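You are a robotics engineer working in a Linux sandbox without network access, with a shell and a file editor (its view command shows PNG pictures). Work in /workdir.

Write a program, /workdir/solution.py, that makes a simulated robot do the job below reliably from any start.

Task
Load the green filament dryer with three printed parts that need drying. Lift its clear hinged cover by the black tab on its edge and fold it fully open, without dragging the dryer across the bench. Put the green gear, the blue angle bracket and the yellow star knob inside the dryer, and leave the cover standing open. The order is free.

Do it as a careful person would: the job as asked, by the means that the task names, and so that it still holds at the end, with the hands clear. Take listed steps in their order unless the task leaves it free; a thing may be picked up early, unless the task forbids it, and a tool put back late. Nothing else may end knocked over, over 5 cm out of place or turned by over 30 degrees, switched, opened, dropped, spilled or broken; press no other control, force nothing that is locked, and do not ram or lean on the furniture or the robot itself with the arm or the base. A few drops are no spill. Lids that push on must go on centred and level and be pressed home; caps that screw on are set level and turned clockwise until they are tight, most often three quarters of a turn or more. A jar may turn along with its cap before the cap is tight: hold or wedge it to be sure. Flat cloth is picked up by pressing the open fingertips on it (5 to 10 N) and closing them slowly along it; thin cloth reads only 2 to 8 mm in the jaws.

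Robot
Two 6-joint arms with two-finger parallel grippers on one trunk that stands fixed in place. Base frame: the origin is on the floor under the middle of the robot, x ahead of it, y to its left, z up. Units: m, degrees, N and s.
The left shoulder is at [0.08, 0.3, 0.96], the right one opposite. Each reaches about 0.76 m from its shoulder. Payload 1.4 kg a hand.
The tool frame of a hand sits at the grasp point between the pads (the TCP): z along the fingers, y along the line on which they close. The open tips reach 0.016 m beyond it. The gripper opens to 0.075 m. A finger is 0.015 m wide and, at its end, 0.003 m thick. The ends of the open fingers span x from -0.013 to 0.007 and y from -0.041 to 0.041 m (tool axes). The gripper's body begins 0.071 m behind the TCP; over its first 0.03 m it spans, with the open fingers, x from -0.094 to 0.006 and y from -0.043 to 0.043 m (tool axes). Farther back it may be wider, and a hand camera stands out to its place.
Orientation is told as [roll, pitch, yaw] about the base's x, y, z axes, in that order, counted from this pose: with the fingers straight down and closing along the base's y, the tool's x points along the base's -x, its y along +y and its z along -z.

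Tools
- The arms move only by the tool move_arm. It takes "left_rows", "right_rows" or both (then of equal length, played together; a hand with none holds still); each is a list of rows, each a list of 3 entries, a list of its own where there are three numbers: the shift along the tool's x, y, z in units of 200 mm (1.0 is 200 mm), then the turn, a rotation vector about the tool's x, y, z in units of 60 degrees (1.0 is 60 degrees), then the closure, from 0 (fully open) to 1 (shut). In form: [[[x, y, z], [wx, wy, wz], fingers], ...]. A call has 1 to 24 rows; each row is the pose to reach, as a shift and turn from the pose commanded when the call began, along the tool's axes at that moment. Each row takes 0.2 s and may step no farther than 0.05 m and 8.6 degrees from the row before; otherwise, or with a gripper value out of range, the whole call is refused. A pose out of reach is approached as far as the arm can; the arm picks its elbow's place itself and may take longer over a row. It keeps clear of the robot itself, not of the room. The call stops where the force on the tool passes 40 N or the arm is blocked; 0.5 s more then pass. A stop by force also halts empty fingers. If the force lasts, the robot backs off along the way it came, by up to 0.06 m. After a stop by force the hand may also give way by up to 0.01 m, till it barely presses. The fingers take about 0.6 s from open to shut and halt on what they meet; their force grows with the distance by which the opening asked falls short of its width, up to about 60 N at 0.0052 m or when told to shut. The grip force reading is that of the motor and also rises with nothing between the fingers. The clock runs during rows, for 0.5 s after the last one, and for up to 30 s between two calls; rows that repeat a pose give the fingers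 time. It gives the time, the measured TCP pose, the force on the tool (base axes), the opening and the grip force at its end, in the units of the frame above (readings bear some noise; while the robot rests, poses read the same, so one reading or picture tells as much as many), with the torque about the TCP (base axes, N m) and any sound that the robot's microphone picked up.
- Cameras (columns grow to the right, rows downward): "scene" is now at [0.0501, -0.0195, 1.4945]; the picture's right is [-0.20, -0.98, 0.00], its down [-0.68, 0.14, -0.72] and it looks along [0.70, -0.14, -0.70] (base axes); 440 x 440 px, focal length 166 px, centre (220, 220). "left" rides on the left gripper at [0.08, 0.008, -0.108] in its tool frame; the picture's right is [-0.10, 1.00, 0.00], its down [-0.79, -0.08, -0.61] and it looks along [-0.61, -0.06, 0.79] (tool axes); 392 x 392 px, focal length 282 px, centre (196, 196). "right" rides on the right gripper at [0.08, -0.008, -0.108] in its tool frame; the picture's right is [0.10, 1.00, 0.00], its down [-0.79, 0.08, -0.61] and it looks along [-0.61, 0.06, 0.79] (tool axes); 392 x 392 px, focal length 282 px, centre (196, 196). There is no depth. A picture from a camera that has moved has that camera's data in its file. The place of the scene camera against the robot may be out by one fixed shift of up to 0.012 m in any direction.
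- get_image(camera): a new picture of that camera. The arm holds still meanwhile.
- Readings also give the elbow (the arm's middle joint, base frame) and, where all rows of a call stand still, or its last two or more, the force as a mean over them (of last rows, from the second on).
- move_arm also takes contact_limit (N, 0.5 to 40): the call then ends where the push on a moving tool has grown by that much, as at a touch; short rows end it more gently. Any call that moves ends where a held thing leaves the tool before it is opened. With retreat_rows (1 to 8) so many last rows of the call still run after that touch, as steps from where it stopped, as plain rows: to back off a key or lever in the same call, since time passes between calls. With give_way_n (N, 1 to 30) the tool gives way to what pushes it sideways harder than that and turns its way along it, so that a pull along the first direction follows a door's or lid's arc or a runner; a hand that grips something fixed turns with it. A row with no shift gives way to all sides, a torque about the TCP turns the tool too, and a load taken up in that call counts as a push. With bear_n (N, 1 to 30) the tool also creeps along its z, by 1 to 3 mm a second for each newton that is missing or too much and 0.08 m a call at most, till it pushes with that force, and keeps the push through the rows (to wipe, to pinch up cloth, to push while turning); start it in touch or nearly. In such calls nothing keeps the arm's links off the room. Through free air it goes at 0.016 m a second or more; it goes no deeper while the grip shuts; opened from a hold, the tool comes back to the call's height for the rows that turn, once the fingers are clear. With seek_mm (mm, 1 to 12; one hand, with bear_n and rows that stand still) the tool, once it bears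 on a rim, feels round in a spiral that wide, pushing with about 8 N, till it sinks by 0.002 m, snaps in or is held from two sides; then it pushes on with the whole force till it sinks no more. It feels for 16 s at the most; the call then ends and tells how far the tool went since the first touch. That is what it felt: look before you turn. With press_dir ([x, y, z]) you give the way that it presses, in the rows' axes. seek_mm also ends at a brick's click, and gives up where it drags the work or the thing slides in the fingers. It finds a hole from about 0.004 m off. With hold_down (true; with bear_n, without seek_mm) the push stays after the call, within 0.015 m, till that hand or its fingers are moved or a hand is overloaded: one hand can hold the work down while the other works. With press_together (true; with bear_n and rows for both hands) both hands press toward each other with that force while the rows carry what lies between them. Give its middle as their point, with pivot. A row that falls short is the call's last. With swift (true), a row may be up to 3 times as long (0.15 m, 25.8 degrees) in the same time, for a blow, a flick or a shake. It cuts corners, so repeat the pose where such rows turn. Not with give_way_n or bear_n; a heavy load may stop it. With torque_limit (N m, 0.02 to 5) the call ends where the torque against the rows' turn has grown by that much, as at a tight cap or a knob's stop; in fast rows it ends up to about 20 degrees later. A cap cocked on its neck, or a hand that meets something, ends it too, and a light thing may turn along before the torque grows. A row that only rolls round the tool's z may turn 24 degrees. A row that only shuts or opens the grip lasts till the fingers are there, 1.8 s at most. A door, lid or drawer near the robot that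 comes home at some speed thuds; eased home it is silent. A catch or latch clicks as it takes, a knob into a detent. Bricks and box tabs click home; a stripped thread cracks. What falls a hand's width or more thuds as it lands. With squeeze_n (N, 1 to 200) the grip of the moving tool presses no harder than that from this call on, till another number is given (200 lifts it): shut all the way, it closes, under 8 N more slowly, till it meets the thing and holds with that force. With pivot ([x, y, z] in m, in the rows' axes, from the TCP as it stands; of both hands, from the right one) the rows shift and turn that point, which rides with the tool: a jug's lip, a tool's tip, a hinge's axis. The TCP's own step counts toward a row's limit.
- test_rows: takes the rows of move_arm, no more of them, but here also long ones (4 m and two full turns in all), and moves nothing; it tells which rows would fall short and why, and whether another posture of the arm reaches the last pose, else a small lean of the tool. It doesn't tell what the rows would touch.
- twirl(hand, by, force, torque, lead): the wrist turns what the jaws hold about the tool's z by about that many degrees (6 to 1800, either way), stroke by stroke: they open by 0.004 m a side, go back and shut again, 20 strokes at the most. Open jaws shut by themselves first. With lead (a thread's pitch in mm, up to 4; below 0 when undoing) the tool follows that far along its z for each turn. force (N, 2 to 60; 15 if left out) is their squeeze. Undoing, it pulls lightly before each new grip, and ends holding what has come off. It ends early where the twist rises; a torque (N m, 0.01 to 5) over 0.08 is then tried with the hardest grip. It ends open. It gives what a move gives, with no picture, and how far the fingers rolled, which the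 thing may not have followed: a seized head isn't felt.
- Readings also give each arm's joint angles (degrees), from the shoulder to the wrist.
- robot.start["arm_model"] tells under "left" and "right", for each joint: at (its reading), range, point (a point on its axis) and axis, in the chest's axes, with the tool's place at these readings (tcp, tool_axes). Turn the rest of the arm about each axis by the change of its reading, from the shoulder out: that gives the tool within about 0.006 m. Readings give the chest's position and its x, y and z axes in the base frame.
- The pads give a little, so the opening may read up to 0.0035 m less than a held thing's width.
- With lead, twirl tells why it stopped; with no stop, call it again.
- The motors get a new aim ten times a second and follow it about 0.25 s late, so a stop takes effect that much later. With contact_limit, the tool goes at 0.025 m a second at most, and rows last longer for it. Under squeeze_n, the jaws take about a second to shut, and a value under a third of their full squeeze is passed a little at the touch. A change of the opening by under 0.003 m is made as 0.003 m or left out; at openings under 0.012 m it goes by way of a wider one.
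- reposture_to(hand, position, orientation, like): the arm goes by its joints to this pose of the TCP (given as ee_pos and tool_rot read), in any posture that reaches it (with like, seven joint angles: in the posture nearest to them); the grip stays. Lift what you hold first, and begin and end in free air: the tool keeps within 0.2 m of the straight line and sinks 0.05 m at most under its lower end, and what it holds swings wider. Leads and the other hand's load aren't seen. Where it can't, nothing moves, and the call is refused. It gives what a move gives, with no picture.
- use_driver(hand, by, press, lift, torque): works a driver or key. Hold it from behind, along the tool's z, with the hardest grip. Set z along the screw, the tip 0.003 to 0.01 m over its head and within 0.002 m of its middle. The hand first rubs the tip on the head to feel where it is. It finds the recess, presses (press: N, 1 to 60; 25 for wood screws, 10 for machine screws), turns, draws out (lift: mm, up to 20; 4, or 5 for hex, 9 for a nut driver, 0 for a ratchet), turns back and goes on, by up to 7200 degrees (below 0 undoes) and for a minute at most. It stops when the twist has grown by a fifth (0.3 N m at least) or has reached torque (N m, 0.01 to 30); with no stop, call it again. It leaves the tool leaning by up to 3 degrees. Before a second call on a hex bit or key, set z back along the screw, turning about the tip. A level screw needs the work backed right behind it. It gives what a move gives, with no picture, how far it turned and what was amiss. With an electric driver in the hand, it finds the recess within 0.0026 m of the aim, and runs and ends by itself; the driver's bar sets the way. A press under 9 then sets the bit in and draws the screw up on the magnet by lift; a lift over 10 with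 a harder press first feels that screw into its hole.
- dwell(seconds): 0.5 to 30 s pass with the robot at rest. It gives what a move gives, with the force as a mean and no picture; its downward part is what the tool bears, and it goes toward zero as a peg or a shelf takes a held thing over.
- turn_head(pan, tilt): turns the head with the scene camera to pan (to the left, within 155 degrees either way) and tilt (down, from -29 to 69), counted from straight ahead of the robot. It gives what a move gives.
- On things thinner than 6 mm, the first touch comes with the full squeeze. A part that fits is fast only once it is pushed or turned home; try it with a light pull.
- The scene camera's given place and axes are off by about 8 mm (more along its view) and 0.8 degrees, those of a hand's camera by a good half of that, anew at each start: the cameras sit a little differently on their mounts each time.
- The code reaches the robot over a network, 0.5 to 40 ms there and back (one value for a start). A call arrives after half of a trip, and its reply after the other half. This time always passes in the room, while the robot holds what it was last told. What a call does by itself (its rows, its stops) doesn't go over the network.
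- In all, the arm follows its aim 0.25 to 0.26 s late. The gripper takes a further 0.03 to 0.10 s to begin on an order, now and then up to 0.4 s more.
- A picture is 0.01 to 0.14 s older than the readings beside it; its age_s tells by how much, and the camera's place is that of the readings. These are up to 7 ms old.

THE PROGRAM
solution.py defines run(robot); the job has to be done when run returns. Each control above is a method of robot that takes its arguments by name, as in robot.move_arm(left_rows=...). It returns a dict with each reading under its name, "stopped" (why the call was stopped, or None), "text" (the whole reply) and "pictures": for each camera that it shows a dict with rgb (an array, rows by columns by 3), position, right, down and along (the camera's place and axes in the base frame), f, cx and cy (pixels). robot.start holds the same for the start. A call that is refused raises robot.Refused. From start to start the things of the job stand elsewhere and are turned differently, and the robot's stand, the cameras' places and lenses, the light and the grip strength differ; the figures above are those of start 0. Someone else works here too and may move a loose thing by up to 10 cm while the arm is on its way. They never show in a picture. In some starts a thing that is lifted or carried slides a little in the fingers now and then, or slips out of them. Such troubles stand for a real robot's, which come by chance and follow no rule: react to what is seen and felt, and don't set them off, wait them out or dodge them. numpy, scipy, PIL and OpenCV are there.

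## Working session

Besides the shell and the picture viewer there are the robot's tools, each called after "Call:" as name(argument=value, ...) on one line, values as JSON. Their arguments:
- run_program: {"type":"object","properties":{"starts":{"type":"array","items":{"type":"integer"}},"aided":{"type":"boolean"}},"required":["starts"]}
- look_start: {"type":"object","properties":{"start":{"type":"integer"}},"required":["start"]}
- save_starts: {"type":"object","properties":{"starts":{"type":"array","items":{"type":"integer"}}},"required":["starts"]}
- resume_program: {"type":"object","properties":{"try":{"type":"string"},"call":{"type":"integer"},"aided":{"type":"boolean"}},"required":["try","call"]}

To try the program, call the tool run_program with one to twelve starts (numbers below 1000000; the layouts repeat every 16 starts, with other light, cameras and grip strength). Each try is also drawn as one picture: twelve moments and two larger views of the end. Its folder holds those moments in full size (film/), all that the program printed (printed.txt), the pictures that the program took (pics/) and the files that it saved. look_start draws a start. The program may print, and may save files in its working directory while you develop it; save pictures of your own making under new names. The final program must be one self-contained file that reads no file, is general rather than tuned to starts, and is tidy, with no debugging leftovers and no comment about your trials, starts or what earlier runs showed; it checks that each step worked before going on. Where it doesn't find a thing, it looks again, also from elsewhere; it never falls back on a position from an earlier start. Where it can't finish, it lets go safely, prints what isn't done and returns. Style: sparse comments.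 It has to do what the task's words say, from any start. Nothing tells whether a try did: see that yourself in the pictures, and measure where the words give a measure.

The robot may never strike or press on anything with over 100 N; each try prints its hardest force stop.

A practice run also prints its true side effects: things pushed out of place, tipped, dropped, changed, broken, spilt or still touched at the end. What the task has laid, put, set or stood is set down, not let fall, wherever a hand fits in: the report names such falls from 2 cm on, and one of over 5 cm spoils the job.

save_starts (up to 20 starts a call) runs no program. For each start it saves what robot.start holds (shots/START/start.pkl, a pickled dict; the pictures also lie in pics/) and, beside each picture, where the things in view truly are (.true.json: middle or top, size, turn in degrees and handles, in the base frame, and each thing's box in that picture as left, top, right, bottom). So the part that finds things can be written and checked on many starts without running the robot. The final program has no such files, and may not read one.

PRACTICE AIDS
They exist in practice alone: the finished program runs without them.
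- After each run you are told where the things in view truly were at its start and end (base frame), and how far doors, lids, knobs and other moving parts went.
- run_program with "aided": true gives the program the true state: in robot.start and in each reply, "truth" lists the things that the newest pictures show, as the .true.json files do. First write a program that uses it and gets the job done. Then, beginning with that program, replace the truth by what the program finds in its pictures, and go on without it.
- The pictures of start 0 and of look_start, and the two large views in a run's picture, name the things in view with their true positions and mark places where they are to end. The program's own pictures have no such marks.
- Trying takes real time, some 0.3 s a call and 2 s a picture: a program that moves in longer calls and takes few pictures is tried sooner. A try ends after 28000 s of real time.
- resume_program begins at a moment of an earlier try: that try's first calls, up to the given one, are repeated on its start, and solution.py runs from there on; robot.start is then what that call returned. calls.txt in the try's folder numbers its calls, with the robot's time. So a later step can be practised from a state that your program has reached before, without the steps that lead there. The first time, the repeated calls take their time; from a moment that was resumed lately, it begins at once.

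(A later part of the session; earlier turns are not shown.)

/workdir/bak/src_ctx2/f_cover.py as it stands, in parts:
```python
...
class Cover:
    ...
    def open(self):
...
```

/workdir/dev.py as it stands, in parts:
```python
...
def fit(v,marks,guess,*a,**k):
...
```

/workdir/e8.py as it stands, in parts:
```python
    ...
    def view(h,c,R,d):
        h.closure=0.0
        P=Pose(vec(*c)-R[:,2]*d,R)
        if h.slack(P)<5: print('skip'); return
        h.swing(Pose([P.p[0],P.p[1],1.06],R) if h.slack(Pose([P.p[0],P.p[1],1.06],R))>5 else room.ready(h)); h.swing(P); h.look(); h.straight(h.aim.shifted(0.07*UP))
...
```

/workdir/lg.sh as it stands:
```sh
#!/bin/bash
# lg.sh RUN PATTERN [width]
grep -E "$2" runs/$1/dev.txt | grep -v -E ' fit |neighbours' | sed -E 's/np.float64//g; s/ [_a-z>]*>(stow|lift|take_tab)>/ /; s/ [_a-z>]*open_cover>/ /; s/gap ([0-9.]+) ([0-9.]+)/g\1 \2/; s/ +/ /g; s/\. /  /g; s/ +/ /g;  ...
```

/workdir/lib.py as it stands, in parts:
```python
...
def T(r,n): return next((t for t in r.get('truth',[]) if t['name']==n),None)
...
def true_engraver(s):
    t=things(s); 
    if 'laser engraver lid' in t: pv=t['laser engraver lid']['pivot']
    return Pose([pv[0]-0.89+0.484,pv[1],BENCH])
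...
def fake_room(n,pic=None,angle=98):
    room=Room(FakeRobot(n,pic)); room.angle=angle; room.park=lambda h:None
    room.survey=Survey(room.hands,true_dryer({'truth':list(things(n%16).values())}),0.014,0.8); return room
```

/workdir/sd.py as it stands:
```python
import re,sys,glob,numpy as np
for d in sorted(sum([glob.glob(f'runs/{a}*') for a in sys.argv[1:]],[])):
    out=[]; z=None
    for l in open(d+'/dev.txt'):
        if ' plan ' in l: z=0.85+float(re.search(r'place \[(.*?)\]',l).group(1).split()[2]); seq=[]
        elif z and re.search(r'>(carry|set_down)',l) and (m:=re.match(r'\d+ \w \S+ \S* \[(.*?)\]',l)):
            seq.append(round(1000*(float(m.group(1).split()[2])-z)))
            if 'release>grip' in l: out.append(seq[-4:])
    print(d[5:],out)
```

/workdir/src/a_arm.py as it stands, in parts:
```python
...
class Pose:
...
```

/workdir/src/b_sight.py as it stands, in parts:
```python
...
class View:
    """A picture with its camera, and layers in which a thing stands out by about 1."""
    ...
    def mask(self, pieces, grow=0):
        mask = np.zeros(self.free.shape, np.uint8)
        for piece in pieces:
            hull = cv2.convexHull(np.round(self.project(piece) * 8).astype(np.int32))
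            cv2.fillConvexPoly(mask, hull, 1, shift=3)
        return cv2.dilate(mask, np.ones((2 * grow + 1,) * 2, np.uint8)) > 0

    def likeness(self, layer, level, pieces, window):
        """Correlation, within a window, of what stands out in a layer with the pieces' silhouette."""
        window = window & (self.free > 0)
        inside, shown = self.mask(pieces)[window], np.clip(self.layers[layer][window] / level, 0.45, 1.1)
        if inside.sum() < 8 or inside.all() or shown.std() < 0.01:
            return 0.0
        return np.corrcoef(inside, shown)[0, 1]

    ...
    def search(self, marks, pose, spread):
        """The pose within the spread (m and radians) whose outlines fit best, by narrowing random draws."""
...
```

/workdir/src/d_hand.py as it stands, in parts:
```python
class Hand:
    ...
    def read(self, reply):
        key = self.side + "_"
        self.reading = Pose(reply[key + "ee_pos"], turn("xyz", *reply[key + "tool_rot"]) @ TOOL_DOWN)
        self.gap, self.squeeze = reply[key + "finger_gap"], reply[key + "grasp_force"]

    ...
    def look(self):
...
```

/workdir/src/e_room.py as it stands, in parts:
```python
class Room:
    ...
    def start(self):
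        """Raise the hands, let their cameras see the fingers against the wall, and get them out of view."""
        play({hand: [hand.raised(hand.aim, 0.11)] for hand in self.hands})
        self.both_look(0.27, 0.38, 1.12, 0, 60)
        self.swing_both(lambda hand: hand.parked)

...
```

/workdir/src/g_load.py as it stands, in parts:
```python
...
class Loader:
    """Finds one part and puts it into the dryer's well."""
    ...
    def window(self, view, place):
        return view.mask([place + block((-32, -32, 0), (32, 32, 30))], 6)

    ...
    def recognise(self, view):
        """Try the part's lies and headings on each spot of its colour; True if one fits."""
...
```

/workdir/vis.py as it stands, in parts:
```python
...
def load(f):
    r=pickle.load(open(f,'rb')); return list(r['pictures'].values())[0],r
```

```bash
cd /workdir && cp -r src bak/src_r036; for s in 238 4 233 26 279 289; do echo == $s; grep neighbours runs/036_start$s/dev.txt | sed -E 's/ +/ /g'; grep cover_angle runs/036_start$s/dev.txt | grep -E "share (0\.[6-9]|1\.)" | sed -E 's/.*share ([0-9.]+).*moved (\[[^]]*\]).*/\1 \2/; s/ +/ /g' | tr '\n' ';'; echo; done; ./lg.sh 036_start279 'recognise|plan|follow |FAILED' 150; ./lg.sh 036_start26 'recognise|plan|follow |FAILED' 150; python3 sd.py 036 | tail -8
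```

```text
== 238
 neighbours 4 dryer [0.444 0.149 0.386] eng [ 0.536 -0.052 0.85 ] spool [0.514 0.55 0.85 ]
 neighbours 4 dryer [ 0.46 0.15 -0.593] eng [ 0.547 -0.053 0.85 ] spool [0.52 0.562 0.85 ]
 neighbours 4 dryer [ 0.46 0.15 -0.593] eng [ 0.551 -0.049 0.85 ] spool [0.523 0.562 0.85 ]
 neighbours 4 dryer [ 0.46 0.15 -0.593] eng [ 0.551 -0.05 0.85 ] spool [0.523 0.558 0.85 ]
0.64 [-0.2 -0.5 -1.7];0.63 [-1.1 1. -0.7];0.96 [0.1 5.7 2.8];0.75 [-1.6 7.1 0.7];
== 4
 neighbours 4 dryer [ 0.351 -0.047 -0.317] eng [ 0.442 -0.261 0.85 ] spool [0.414 0.362 0.85 ]
 neighbours 4 dryer [ 0.356 -0.053 -1.048] eng [ 0.432 -0.267 0.85 ] spool [0.423 0.356 0.85 ]
 neighbours 4 dryer [ 0.356 -0.053 -1.048] eng [ 0.433 -0.266 0.85 ] spool [0.423 0.357 0.85 ]
1.00 [ 4. -1.1 2.9];1.00 [ 5.4 -0.8 3.1];
== 233
 neighbours 4 dryer [ 0.404 0.041 -3.637] eng [ 0.468 -0.176 0.85 ] spool [0.48 0.443 0.85 ]
 neighbours 4 dryer [ 0.404 0.051 -0.785] eng [ 0.49 -0.161 0.85 ] spool [0.464 0.459 0.85 ]
 neighbours 4 dryer [ 0.404 0.051 -0.785] eng [ 0.486 -0.161 0.85 ] spool [0.465 0.457 0.85 ]
0.70 [ 0.1 -0.3 -0.4];1.00 [ 4. -0.9 3.4];0.81 [ 3.1 -0.7 0.9];
== 26
 neighbours 4 dryer [ 0.393 -0. -0.489] eng [ 0.477 -0.211 0.85 ] spool [0.461 0.405 0.85 ]
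 neighbours 4 dryer [ 0.415 -0.003 -0.717] eng [ 0.502 -0.22 0.85 ] spool [0.482 0.406 0.85 ]
 neighbours 4 dryer [ 0.415 -0.003 -0.717] eng [ 0.497 -0.216 0.85 ] spool [0.483 0.405 0.85 ]
0.60 [-0.1 0.5 -0.4];0.75 [ 2.6 -1.9 2.4];0.80 [ 2.7 -1.6 1.7];
== 279
 neighbours 4 dryer [ 0.41 0.029 -3.385] eng [ 0.496 -0.186 0.85 ] spool None
 neighbours 1 dryer [ 0.41 0.029 -3.385] eng [ 0.495 -0.193 0.85 ] spool None
 neighbours 4 dryer [ 0.416 0.018 -6.216] eng [ 0.49 -0.206 0.85 ] spool [0.464 0.416 0.85 ]
 neighbours 4 dryer [ 0.416 0.018 -6.216] eng [ 0.491 -0.206 0.85 ] spool [0.464 0.415 0.85 ]
 neighbours 4 dryer [ 0.416 0.018 -6.216] eng [ 0.491 -0.205 0.85 ] spool [0.463 0.416 0.85 ]
 neighbours 4 dryer [ 0.416 0.018 -6.216] eng [ 0.492 -0.206 0.85 ] spool [0.464 0.417 0.85 ]
0.88 [-0.4 1.1 -0.5];1.00 [ 5.1 -1.8 4.7];1.00 [ 5. -1.9 4.9];
== 289
 neighbours 4 dryer [0.411 0.051 0.868] eng [ 0.502 -0.161 0.85 ] spool [0.47 0.465 0.85 ]
 neighbours 4 dryer [0.403 0.052 0.808] eng [ 0.494 -0.161 0.85 ] spool [0.46 0.463 0.85 ]
 neighbours 4 dryer [0.403 0.052 0.808] eng [ 0.493 -0.161 0.85 ] spool [0.46 0.464 0.85 ]
0.61 [-0.3 0.2 -0.8];0.99 [ 5.8 -1.5 3.7];0.99 [ 6. -2.2 4. ];
 recognise 17 gear True [((0.91), 0, 0)] [ 0.4513 -0.2245 0.8502] ([0.45, -0.223, 0.858], 92.0, 0)
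 plan gear right grip 0.056 [0 0 0.005] [-1 45 0] place [ 0.107 -0.001 0.052] 0.5s
 follow 18 gear alike 0.86 [ 0.4486 -0.2241 0.8512] 0 moved [-2.7 0.5 1 ] ([0.45, -0.223, 0.858], 92.0, 0)
 follow 19 gear alike 0.77 [ 0.448 -0.2248 0.8502] 0 moved [-3.3 -0.2 -0.1] ([0.45, -0.223, 0.858], 92.0, 0)
 follow 20 gear alike 0.71 [ 0.4479 -0.2251 0.8496] 1 moved [-3.4 -0.6 -0.6] ([0.45, -0.223, 0.858], 92.0, 0)
 recognise 21 gear True [((0.95), 0, 1)] [0.5358 0.0101 0.8803] ([0.531, 0.008, 0.888], 101.0, 0)
 recognise 22 bracket True [((0.85), 0, 95), ((0.85), 0, 93), ((0.85), 0, 9), ((0.85), 0, 9)] [0.4294 0.189 0.8499] ([0.433, 0.187, 0.868], -171.0, 0)
 recognise 23 bracket True [((0.73), 0, 11), ((0.73), 0, 11), ((0.73), 0, 10), ((0.72), 0, 97)] [0.4468 0.2522 0.8501] ([0.451, 0.25, 0.868], -170.0, 
 plan bracket left grip 0.036 [-0.016 0 0.027] [11 35 0] place [0.148 0.061 0.066] 2.6s
 follow 24 bracket alike 0.69 [0.4478 0.2542 0.85 ] 11 moved [ 1 2 -0.1] ([0.451, 0.25, 0.868], -170.0, 0)
 follow 25 bracket alike 0.46 [0.4463 0.2536 0.8499] 10 moved [-0.5 1.4 -0.2] ([0.451, 0.25, 0.868], -170.0, 0)
 follow 26 bracket alike 0.35 [0.445 0.2526 0.8497] 10 moved [-1.8 0.4 -0.4] ([0.451, 0.25, 0.868], -170.0, 0)
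!! FAILED pick>follow_part it was moved
 recognise 27 bracket True [((0.8), 1, 92), ((0.8), 1, 93), ((0.78), 0, 11), ((0.78), 0, 11)] [0.4464 0.2531 0.8502] ([0.451, 0.25, 0.868], -170.0, 0)
 plan bracket left grip 0.036 [-0.016 0 0.018] [11 35 0] place [0.148 0.061 0.057] 2.8s
 follow 28 bracket alike 0.63 [0.4468 0.2525 0.85 ] 10 moved [ 0.7 -0.1 -0.1] ([0.451, 0.25, 0.868], -170.0, 0)
 follow 29 bracket alike 0.43 [0.4456 0.253 0.8499] 10 moved [-0.5 0.4 -0.2] ([0.451, 0.25, 0.868], -170.0, 0)
!! FAILED pick>follow_part it was moved
 recognise 30 bracket True [((0.8), 1, 92), ((0.8), 1, 93), ((0.77), 0, 11), ((0.77), 0, 11)] [0.4463 0.2533 0.8503] ([0.451, 0.25, 0.868], -170.0, 0)
 plan bracket left grip 0.004 [-0.016 -0.006 0.018] [ 2 30 0] place [0.157 0.055 0.06 ] 1.1s
 follow 31 bracket alike 0.79 [0.4471 0.2514 0.8501] 100 moved [ 0.8 -1.9 -0.2] ([0.451, 0.25, 0.868], -170.0, 0)
 follow 32 bracket alike 0.63 [0.4469 0.2499 0.8502] 97 moved [ 0.6 -3.5 -0.1] ([0.451, 0.25, 0.868], -170.0, 0)
 follow 33 bracket alike 0.54 [0.4457 0.2495 0.8501] 96 moved [-0.5 -3.9 -0.1] ([0.451, 0.25, 0.868], -170.0, 0)
 recognise 34 bracket True [((0.88), 0, 37), ((0.88), 0, 37), ((0.88), 0, 37), ((0.87), 0, 36)] [0.5955 0.0574 0.8798] ([0.598, 0.057, 0.898], 125.0, 
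 recognise 35 knob False [((0.66), 2, -24), ((0.63), 2, 1), ((0.61), 2, -42), ((0.59), 0, 20)] [ 0.4099 -0.3143 0.8501] ([0.607, 0.217, 0.867], 154.0,
 recognise 36 knob True [((0.67), 2, -1), ((0.66), 2, -24), ((0.65), 2, -36), ((0.64), 2, -2)] [ 0.3936 -0.2876 0.85 ] ([0.607, 0.217, 0.867], 154.0, 
 plan knob right grip 0.033 [-0.008 0 0.018] [-1 20 0] place [ 0.106 -0.074 0.059] 2.3s
 follow 37 knob alike 0.61 [ 0.3936 -0.287 0.8501] -1 moved [0.1 0.6 0 ] ([0.607, 0.217, 0.867], 154.0, 0)
 follow 38 knob alike 0.27 [ 0.3931 -0.2832 0.8501] -1 moved [-0.5 4.4 0.1] ([0.607, 0.217, 0.867], 154.0, 0)
!! FAILED pick>follow_part it was moved
 recognise 39 knob False [((0.61), 2, 20), ((0.55), 2, 20), ((0.55), 2, 0), ((0.55), 2, -28)] [ 0.3941 -0.3978 0.85 ] ([0.607, 0.217, 0.867], 154.0, 0
 recognise 44 knob True [((0.82), 0, 77), ((0.82), 0, 6), ((0.82), 0, 11), ((0.8), 0, 27)] [0.6017 0.219 0.8502] ([0.607, 0.217, 0.867], 154.0, 0)
 plan knob left grip 0.006 [-0.001 0 0.028] [-9 30 0] place [0.107 0.062 0.068] 1.7s
 follow 45 knob alike 0.86 [0.6043 0.217 0.8503] 76 moved [ 2.6 -2 0.1] ([0.607, 0.217, 0.867], 154.0, 0)
 follow 46 knob alike 0.81 [0.6013 0.2177 0.85 ] 77 moved [-0.4 -1.3 -0.2] ([0.607, 0.217, 0.867], 154.0, 0)
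 follow 47 knob alike 0.76 [0.6035 0.2177 0.8503] 77 moved [ 1.8 -1.4 0.1] ([0.607, 0.217, 0.867], 154.0, 0)
 recognise 48 knob False [((0.52), 0, 13), ((0.51), 0, 20), ((0.51), 0, 16), ((0.49), 0, 81)] [0.5401 0.0694 0.8803] ([0.538, 0.068, 0.897], 161.0, 0)
 recognise 53 knob False [((0.56), 0, 14), ((0.56), 0, 9), ((0.55), 0, 72), ((0.54), 0, 22)] [0.5395 0.0674 0.8802] ([0.538, 0.068, 0.897], 161.0, 0)
 recognise 54 knob False [((0.55), 0, 13), ((0.53), 0, 80), ((0.52), 0, 21), ((0.52), 0, 17)] [0.5396 0.0699 0.8803] ([0.538, 0.068, 0.897], 161.0, 0)
 recognise 55 knob False [((0.59), 0, 5), ((0.55), 0, 74), ((0.55), 0, 15), ((0.53), 0, 26)] [0.5416 0.0666 0.8803] ([0.538, 0.068, 0.897], 161.0, 0)
 recognise 56 knob True [((0.77), 0, 17), ((0.77), 0, 18), ((0.77), 0, 16), ((0.76), 0, 87)] [0.5384 0.0671 0.8801] ([0.538, 0.068, 0.897], 161.0, 0)
 recognise 57 knob False [((0.52), 0, 14), ((0.52), 0, 17), ((0.52), 0, 77), ((0.5), 0, 22)] [0.5405 0.0698 0.8802] ([0.538, 0.068, 0.897], 161.0, 0)
 recognise 58 knob True [((0.84), 2, 41), ((0.83), 2, 19), ((0.82), 2, 0), ((0.8), 1, 139)] [0.5993 0.1 0.88 ] ([0.538, 0.068, 0.897], 161.0, 0)
 recognise 59 knob True [((0.65), 0, 19), ((0.65), 0, 21), ((0.65), 0, 17), ((0.64), 0, 87)] [0.5384 0.068 0.8802] ([0.538, 0.068, 0.897], 161.0, 0)
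 recognise 16 gear True [((0.93), 0, -4)] [ 0.4253 -0.1835 0.8499] ([0.42, -0.18, 0.858], -28.0, 0)
 plan gear right grip 0.016 [0 0 0.012] [18 30 0] place [ 0.107 -0.064 0.055] 1.0s
 follow 17 gear alike 0.92 [ 0.4266 -0.1838 0.8496] -5 moved [ 1.4 -0.3 -0.3] ([0.42, -0.18, 0.858], -28.0, 0)
 follow 18 gear alike 0.90 [ 0.4263 -0.183 0.8489] -4 moved [ 1.1 0.5 -1 ] ([0.42, -0.18, 0.858], -28.0, 0)
 follow 19 gear alike 0.86 [ 0.4258 -0.1818 0.85 ] -5 moved [0.5 1.8 0.1] ([0.42, -0.18, 0.858], -28.0, 0)
 recognise 20 gear True [((0.88), 0, -2)] [ 0.5257 -0.0713 0.8801] ([0.519, -0.067, 0.888], -45.0, 0)
 recognise 21 bracket True [((0.93), 0, -127), ((0.92), 0, -127), ((0.92), 0, -128), ((0.89), 1, -37)] [0.3665 0.0854 0.8499] ([0.354, 0.086, 0.868], 
 plan bracket left grip 0.004 [-0.016 -0.011 0.026] [-37 30 0] place [0.107 0.022 0.066] 2.3s
 follow 22 bracket alike 0.90 [0.3693 0.0841 0.849 ] -128 moved [ 2.8 -1.4 -0.9] ([0.354, 0.086, 0.868], -37.0, 0)
 follow 23 bracket alike 0.84 [0.367 0.0839 0.8497] -129 moved [ 0.6 -1.6 -0.2] ([0.354, 0.086, 0.868], -37.0, 0)
 follow 24 bracket alike 0.82 [0.3663 0.084 0.8498] -131 moved [-0.1 -1.5 -0.2] ([0.354, 0.086, 0.868], -37.0, 0)
 recognise 25 bracket True [((0.94), 0, -120), ((0.94), 0, -120), ((0.79), 1, -32), ((0.79), 1, -33)] [ 0.528 -0.0072 0.8803] ([0.515, -0.004, 0.898],
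 recognise 26 knob True [((0.9), 0, 21), ((0.9), 0, 18), ((0.9), 0, 32), ((0.9), 0, 85)] [0.5322 0.2152 0.8501] ([0.517, 0.213, 0.867], -119.0, 0)
 plan knob left grip 0.006 [-0.001 0 0.028] [-10 25 0] place [0.107 0.066 0.068] 2.5s
 follow 27 knob alike 0.92 [0.5331 0.2159 0.85 ] 22 moved [ 0.9 0.8 -0.1] ([0.517, 0.213, 0.867], -119.0, 0)
 follow 28 knob alike 0.91 [0.5325 0.2152 0.8501] 21 moved [ 0.3 0.1 -0 ] ([0.517, 0.213, 0.867], -119.0, 0)
 follow 29 knob alike 0.89 [0.5319 0.2149 0.8501] 22 moved [-0.3 -0.3 -0 ] ([0.517, 0.213, 0.867], -119.0, 0)
!! FAILED pick the fingers missed it
 recognise 30 knob True [((0.9), 0, 23), ((0.9), 0, 30), ((0.88), 0, 14), ((0.87), 0, 83)] [0.5509 0.213 0.8501] ([0.537, 0.211, 0.867], -117.0, 0)
 plan knob left grip 0.006 [-0.001 0 0.028] [-10 30 0] place [0.106 0.066 0.068] 3.0s
 follow 31 knob alike 0.92 [0.5527 0.2135 0.8502] 24 moved [1.8 0.5 0.1] ([0.537, 0.211, 0.867], -117.0, 0)
 follow 32 knob alike 0.91 [0.5523 0.2136 0.8501] 23 moved [1.4 0.6 0 ] ([0.537, 0.211, 0.867], -117.0, 0)
 follow 33 knob alike 0.86 [0.552 0.2135 0.8502] 24 moved [1.1 0.4 0.1] ([0.537, 0.211, 0.867], -117.0, 0)
 recognise 34 knob True [((0.92), 0, 77), ((0.92), 0, 8), ((0.92), 0, 6), ((0.9), 0, 66)] [0.5268 0.0585 0.8803] ([0.513, 0.059, 0.897], -134.0, 0)
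036_start233 [[18, 11, 2, 3], [8, -1, -2], [9, -1, -4]]
036_start238 [[21, 8, 1, 2], [17, 12, -3, -3], [8, 1, 1]]
036_start26 [[18, 12, 0, 0], [8, -2, -3], [16, 8, 3, 3]]
036_start279 [[16, 7, -1, -1], [5, 8, 1, 0], [6, 0, -1]]
036_start289 [[18, 11, 0, -3], [16, 12, 1, 1], [7, -1, -2]]
036_start4 [[19, 12, 0, 1], [19, 14, -1, -1], [19, 13, -3, -3]]
```

```bash
cd /workdir && python3 - <<'E'
import pickle,cv2,numpy as np,glob
ims=[]
for k in (1,2,23,26,36,48,58,44):
    f=glob.glob(f'runs/036_start279/p{k:03d}_*.pkl')[0]
    d=pickle.load(open(f,'rb')); im=d['pictures'][d['side']]['rgb'].copy(); cv2.putText(im,f.split('/')[-1][:-4],(5,380),0,0.7,(255,0,255),2); ims.append(im)
cv2.imwrite('pics/m.png',np.vstack([np.hstack(ims[:4]),np.hstack(ims[4:])])[...,::-1])
E
```

```text
(no output)
```

View /workdir/pics/m.png

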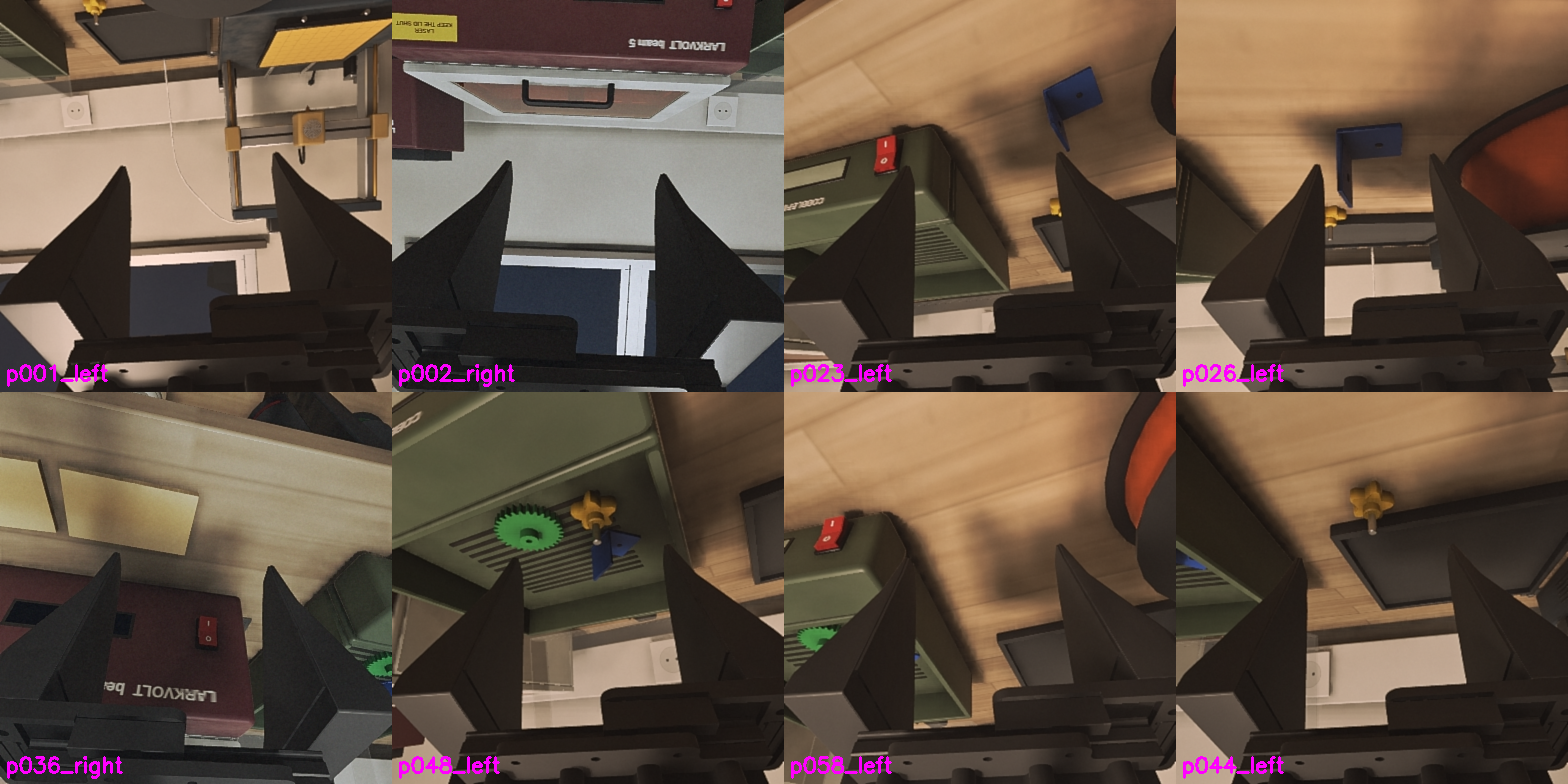

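```bash
cd /workdir && cat > t25.py <<'E'
from lib import *
np.set_printoptions(suppress=True,linewidth=200,precision=2)
def white_of(rgb):
    pixels=cv2.blur(rgb.astype(np.float32),(5,5)).reshape(-1,3)
    pixels=pixels[pixels.sum(1)>np.percentile(pixels.sum(1),65)]
    cool=pixels[:,2]/pixels[:,0]
    w=np.median(pixels[cool>np.percentile(cool,60)],0); return w/w.mean()
if __name__=='__main__':
  d=pickle.load(open('runs/036_start279/p048_left.pkl','rb')); print(d['truth'][1])
  W={}
  for r in sorted(glob.glob('runs/02[3-8]_start*')+glob.glob('runs/03[456]_start*')):
    n=int(re.search(r'start(\d+)',r).group(1))
    for f in sorted(glob.glob(r+'/p00[12]_*.pkl')):
        d=pickle.load(open(f,'rb')); W[n,d['side']]=white_of(d['pictures'][d['side']]['rgb'])
  A=np.array(list(W.values())); print(len(A),A.mean(0),A.std(0),A.min(0),A.max(0)); print(np.sort(A[:,2]/A[:,0]))
  S=np.array([white_of(pickle.load(open(f,'rb'))['pictures']['scene']['rgb']) for f in glob.glob('shots/*/start.pkl')]); print(S.mean(0),S.std(0),S.min(0),S.max(0))
E
python3 t25.py
```

```text
{'name': 'plastic gear', 'centre': [0.531, 0.008, 0.888], 'size': [0.056, 0.056, 0.016], 'yaw': 101.0, 'tilt': 0, 'foot_top_z': [0.88, 0.896]}
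68 [1.01 1.01 0.98] [0.03 0.01 0.03] [0.91 0.98 0.87] [1.14 1.02 1.07]
[0.77 0.84 0.87 0.87 0.88 0.88 0.89 0.9  0.91 0.91 0.92 0.93 0.94 0.94 0.94 0.94 0.94 0.95 0.95 0.95 0.95 0.95 0.96 0.96 0.96 0.97 0.97 0.97 0.97 0.97 0.97 0.97 0.97 0.97 0.97 0.97 0.98 0.98 0.98
 0.98 0.98 0.99 0.99 0.99 0.99 0.99 0.99 0.99 1.   1.01 1.01 1.01 1.01 1.01 1.02 1.02 1.03 1.03 1.03 1.03 1.04 1.04 1.04 1.05 1.06 1.06 1.07 1.17]
[1.01 1.01 0.98] [0.02 0.01 0.02] [0.93 0.98 0.91] [1.08 1.02 1.05]
```

```bash
cd /workdir && cat > t26.py <<'E'
# collects recognise/follow views with corrected poses
from lib import *
import lib,os
from t25 import white_of
NAMES={'green gear':'plastic gear','blue angle bracket':'plastic bracket','yellow star knob':'yellow knob'}
out=[]
for r in sorted(glob.glob('runs/028_start*')+glob.glob('runs/03[46]_start*')):
    n=int(re.search(r'start(\d+)',r).group(1))
    pic=lambda k: pickle.load(open(glob.glob(f'{r}/p{k:03d}_*.pkl')[0],'rb'))
    room=fake_room(n); H={h.side[0]:h for h in room.hands}; white={}
    L=open(r+'/dev.txt').read().split('\n')
    cal=[l for l in L if 'calibrate' in l][:2]
    for h,l,k in zip(room.hands,cal,(1,2)):
        p=np.array(re.search(r'at \[(.*?)\]',l)[1].split(),float); h.calibrated=True
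        d=pic(k); white[h.side]=white_of(d['pictures'][h.side]['rgb'])
        v=View(d['pictures'][h.side]); h.mount=Pose(-p)@h.told_mount
    last='l'
    for l in L:
        m=re.match(r'\d+ ([lr]) ',l)
        if m: last=m[1]
        m=re.match(r'\s+survey \w+ \[(.*?)\] \[(.*?)\]',l)
        if m: H[last].offsets[:]=np.array(m[1].split(),float); room.survey.state[12:]=np.array(m[2].split(),float)
        m=re.match(r'\s+(recognise|follow) (\d+) (green gear|blue angle bracket|yellow star knob)',l)
        if m:
            d=pic(int(m[2])); h=H[d['side'][0]]; room.robot.pic=d['pictures'][d['side']]; h.gap=d['state'][d['side']+'_finger_gap']
            v=h.look(); t=T(d,NAMES[m[3]])
            extra=None
            if m[1]=='follow': extra=re.search(r'\[(.*?)\] (-?\d+)',l).groups()
            out.append(dict(run=r[5:],k=int(m[2]),kind=m[1],part=m[3],pic=room.robot.pic,pose=(v.pose.p,v.pose.R),free=v.free>0,white=white[h.side],dryer=room.survey.state[12:].copy(),n=n,truth={k:T(d,x) for k,x in NAMES.items()},extra=extra))
pickle.dump(out,open('/tmp/t26.pkl','wb')); print(len(out),sum(o['kind']=='recognise' for o in out))
E
python3 t26.py; cat > t27.py <<'E'
import sys
from lib import *
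import lib
from multiprocessing import Pool
cv2.setNumThreads(1)
D=[o for o in pickle.load(open('/tmp/t26.pkl','rb')) if o['kind']=='recognise']
def mk(o,bal):
    v=View(dict(o['pic'],rgb=o['pic']['rgb']/(o['white'] if bal else 1))); v.pose=Pose(*o['pose']); v.free=o['free'].astype(np.float32); return v
def job(o):
    room=fake_room(o['n']); room.survey.state[12:]=o['dryer']; room.engraver=true_engraver(o['n']%16); res=[]
    for bal in(0,1):
        v=mk(o,bal)
        for part in room.parts:
            if part.name!=o['part'] and 'knob' not in part.name: continue
            ld=Loader(room,part); found=[]
            def match(view,lie,guess,shift,heading):
                pose,share=view.fit([(part.layer,lie.pieces,140)],guess,shift,0,heading,[1]); pcs=[pose(p) for p in lie.pieces]
                a=view.likeness(part.layer,part.level,pcs,ld.window(view,pose.p)); m=view.mask(pcs); f=m&(view.free>0)
                found.append((a,share,float(np.median(view.layers[part.layer][f])) if f.any() else 0,f.sum()/max(m.sum(),1),pose.p)); return a,lie,pose
            ld.match=match; ld.recognise(v); t=o['truth'][part.name]
            for true in(1,0):
                g=[f for f in found if (t is not None and np.linalg.norm((f[4]-t['centre'])[:2])<0.04)==true]
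                if g: res.append((o['run'],o['k'],bal,part.name,part.name==o['part'],true,*max(g,key=lambda f:f[0])[:4]))
    return res
if __name__=='__main__':
    R=sum(Pool(2).map(job,D,1),[]); pickle.dump(R,open('/tmp/t27.pkl','wb'))
E
OMP_NUM_THREADS=1 OPENBLAS_NUM_THREADS=1 timeout 570 python3 t27.py; ls -la /tmp/t27.pkl
```

```text
347 148
-rw-r--r-- 1 agent agent 37443 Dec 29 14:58 /tmp/t27.pkl
```

```bash
cd /workdir; ls; wc -l src/*.py; cat t25.py; cat t27.py
```

```text
__pycache__
bak
cal_d.py
cal_e.py
cal_f.py
cal_k.py
cal_k2.py
cal_p.py
dev.py
dev.txt
dm.py
e1.py
e10.py
e11.py
e12.py
e13.py
e2.py
e3.py
e4.py
e5.py
e6.py
e7.py
e8.py
e9.py
eH.py
eP.py
ed.py
ev.sh
ex.py
kin.py
kin_data.pkl
lg.sh
lib.py
lib0.py
m1.py
mont.py
pics
pm.py
reach.py
runs
sd.py
sh.sh
shape.py
shots
sl.py
solution.py
src
st.py
start0
stiff.py
t1.py
t10.py
t11.py
t12.py
t13.py
t14.py
t15.py
t16.py
t17.py
t18.py
t19.py
t2.py
t20.py
t21.py
t22.py
t23.py
t24.py
t25.py
t26.py
t27.py
t3.py
t4.py
t5.py
t6.py
t7.py
t8.py
t9.py
tab.py
vis.py
  144 src/a_arm.py
  182 src/b_sight.py
  126 src/c_models.py
  168 src/d_hand.py
  176 src/e_room.py
  194 src/f_cover.py
  266 src/g_load.py
   34 src/h_run.py
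 1290 total
from lib import *
np.set_printoptions(suppress=True,linewidth=200,precision=2)
def white_of(rgb):
    pixels=cv2.blur(rgb.astype(np.float32),(5,5)).reshape(-1,3)
    pixels=pixels[pixels.sum(1)>np.percentile(pixels.sum(1),65)]
    cool=pixels[:,2]/pixels[:,0]
    w=np.median(pixels[cool>np.percentile(cool,60)],0); return w/w.mean()
if __name__=='__main__':
  d=pickle.load(open('runs/036_start279/p048_left.pkl','rb')); print(d['truth'][1])
  W={}
  for r in sorted(glob.glob('runs/02[3-8]_start*')+glob.glob('runs/03[456]_start*')):
    n=int(re.search(r'start(\d+)',r).group(1))
    for f in sorted(glob.glob(r+'/p00[12]_*.pkl')):
        d=pickle.load(open(f,'rb')); W[n,d['side']]=white_of(d['pictures'][d['side']]['rgb'])
  A=np.array(list(W.values())); print(len(A),A.mean(0),A.std(0),A.min(0),A.max(0)); print(np.sort(A[:,2]/A[:,0]))
  S=np.array([white_of(pickle.load(open(f,'rb'))['pictures']['scene']['rgb']) for f in glob.glob('shots/*/start.pkl')]); print(S.mean(0),S.std(0),S.min(0),S.max(0))
import sys
from lib import *
import lib
from multiprocessing import Pool
cv2.setNumThreads(1)
D=[o for o in pickle.load(open('/tmp/t26.pkl','rb')) if o['kind']=='recognise']
def mk(o,bal):
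    v=View(dict(o['pic'],rgb=o['pic']['rgb']/(o['white'] if bal else 1))); v.pose=Pose(*o['pose']); v.free=o['free'].astype(np.float32); return v
def job(o):
    room=fake_room(o['n']); room.survey.state[12:]=o['dryer']; room.engraver=true_engraver(o['n']%16); res=[]
    for bal in(0,1):
        v=mk(o,bal)
        for part in room.parts:
            if part.name!=o['part'] and 'knob' not in part.name: continue
            ld=Loader(room,part); found=[]
            def match(view,lie,guess,shift,heading):
                pose,share=view.fit([(part.layer,lie.pieces,140)],guess,shift,0,heading,[1]); pcs=[pose(p) for p in lie.pieces]
                a=view.likeness(part.layer,part.level,pcs,ld.window(view,pose.p)); m=view.mask(pcs); f=m&(view.free>0)
                found.append((a,share,float(np.median(view.layers[part.layer][f])) if f.any() else 0,f.sum()/max(m.sum(),1),pose.p)); return a,lie,pose
            ld.match=match; ld.recognise(v); t=o['truth'][part.name]
            for true in(1,0):
                g=[f for f in found if (t is not None and np.linalg.norm((f[4]-t['centre'])[:2])<0.04)==true]
                if g: res.append((o['run'],o['k'],bal,part.name,part.name==o['part'],true,*max(g,key=lambda f:f[0])[:4]))
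    return res
if __name__=='__main__':
    R=sum(Pool(2).map(job,D,1),[]); pickle.dump(R,open('/tmp/t27.pkl','wb'))
```

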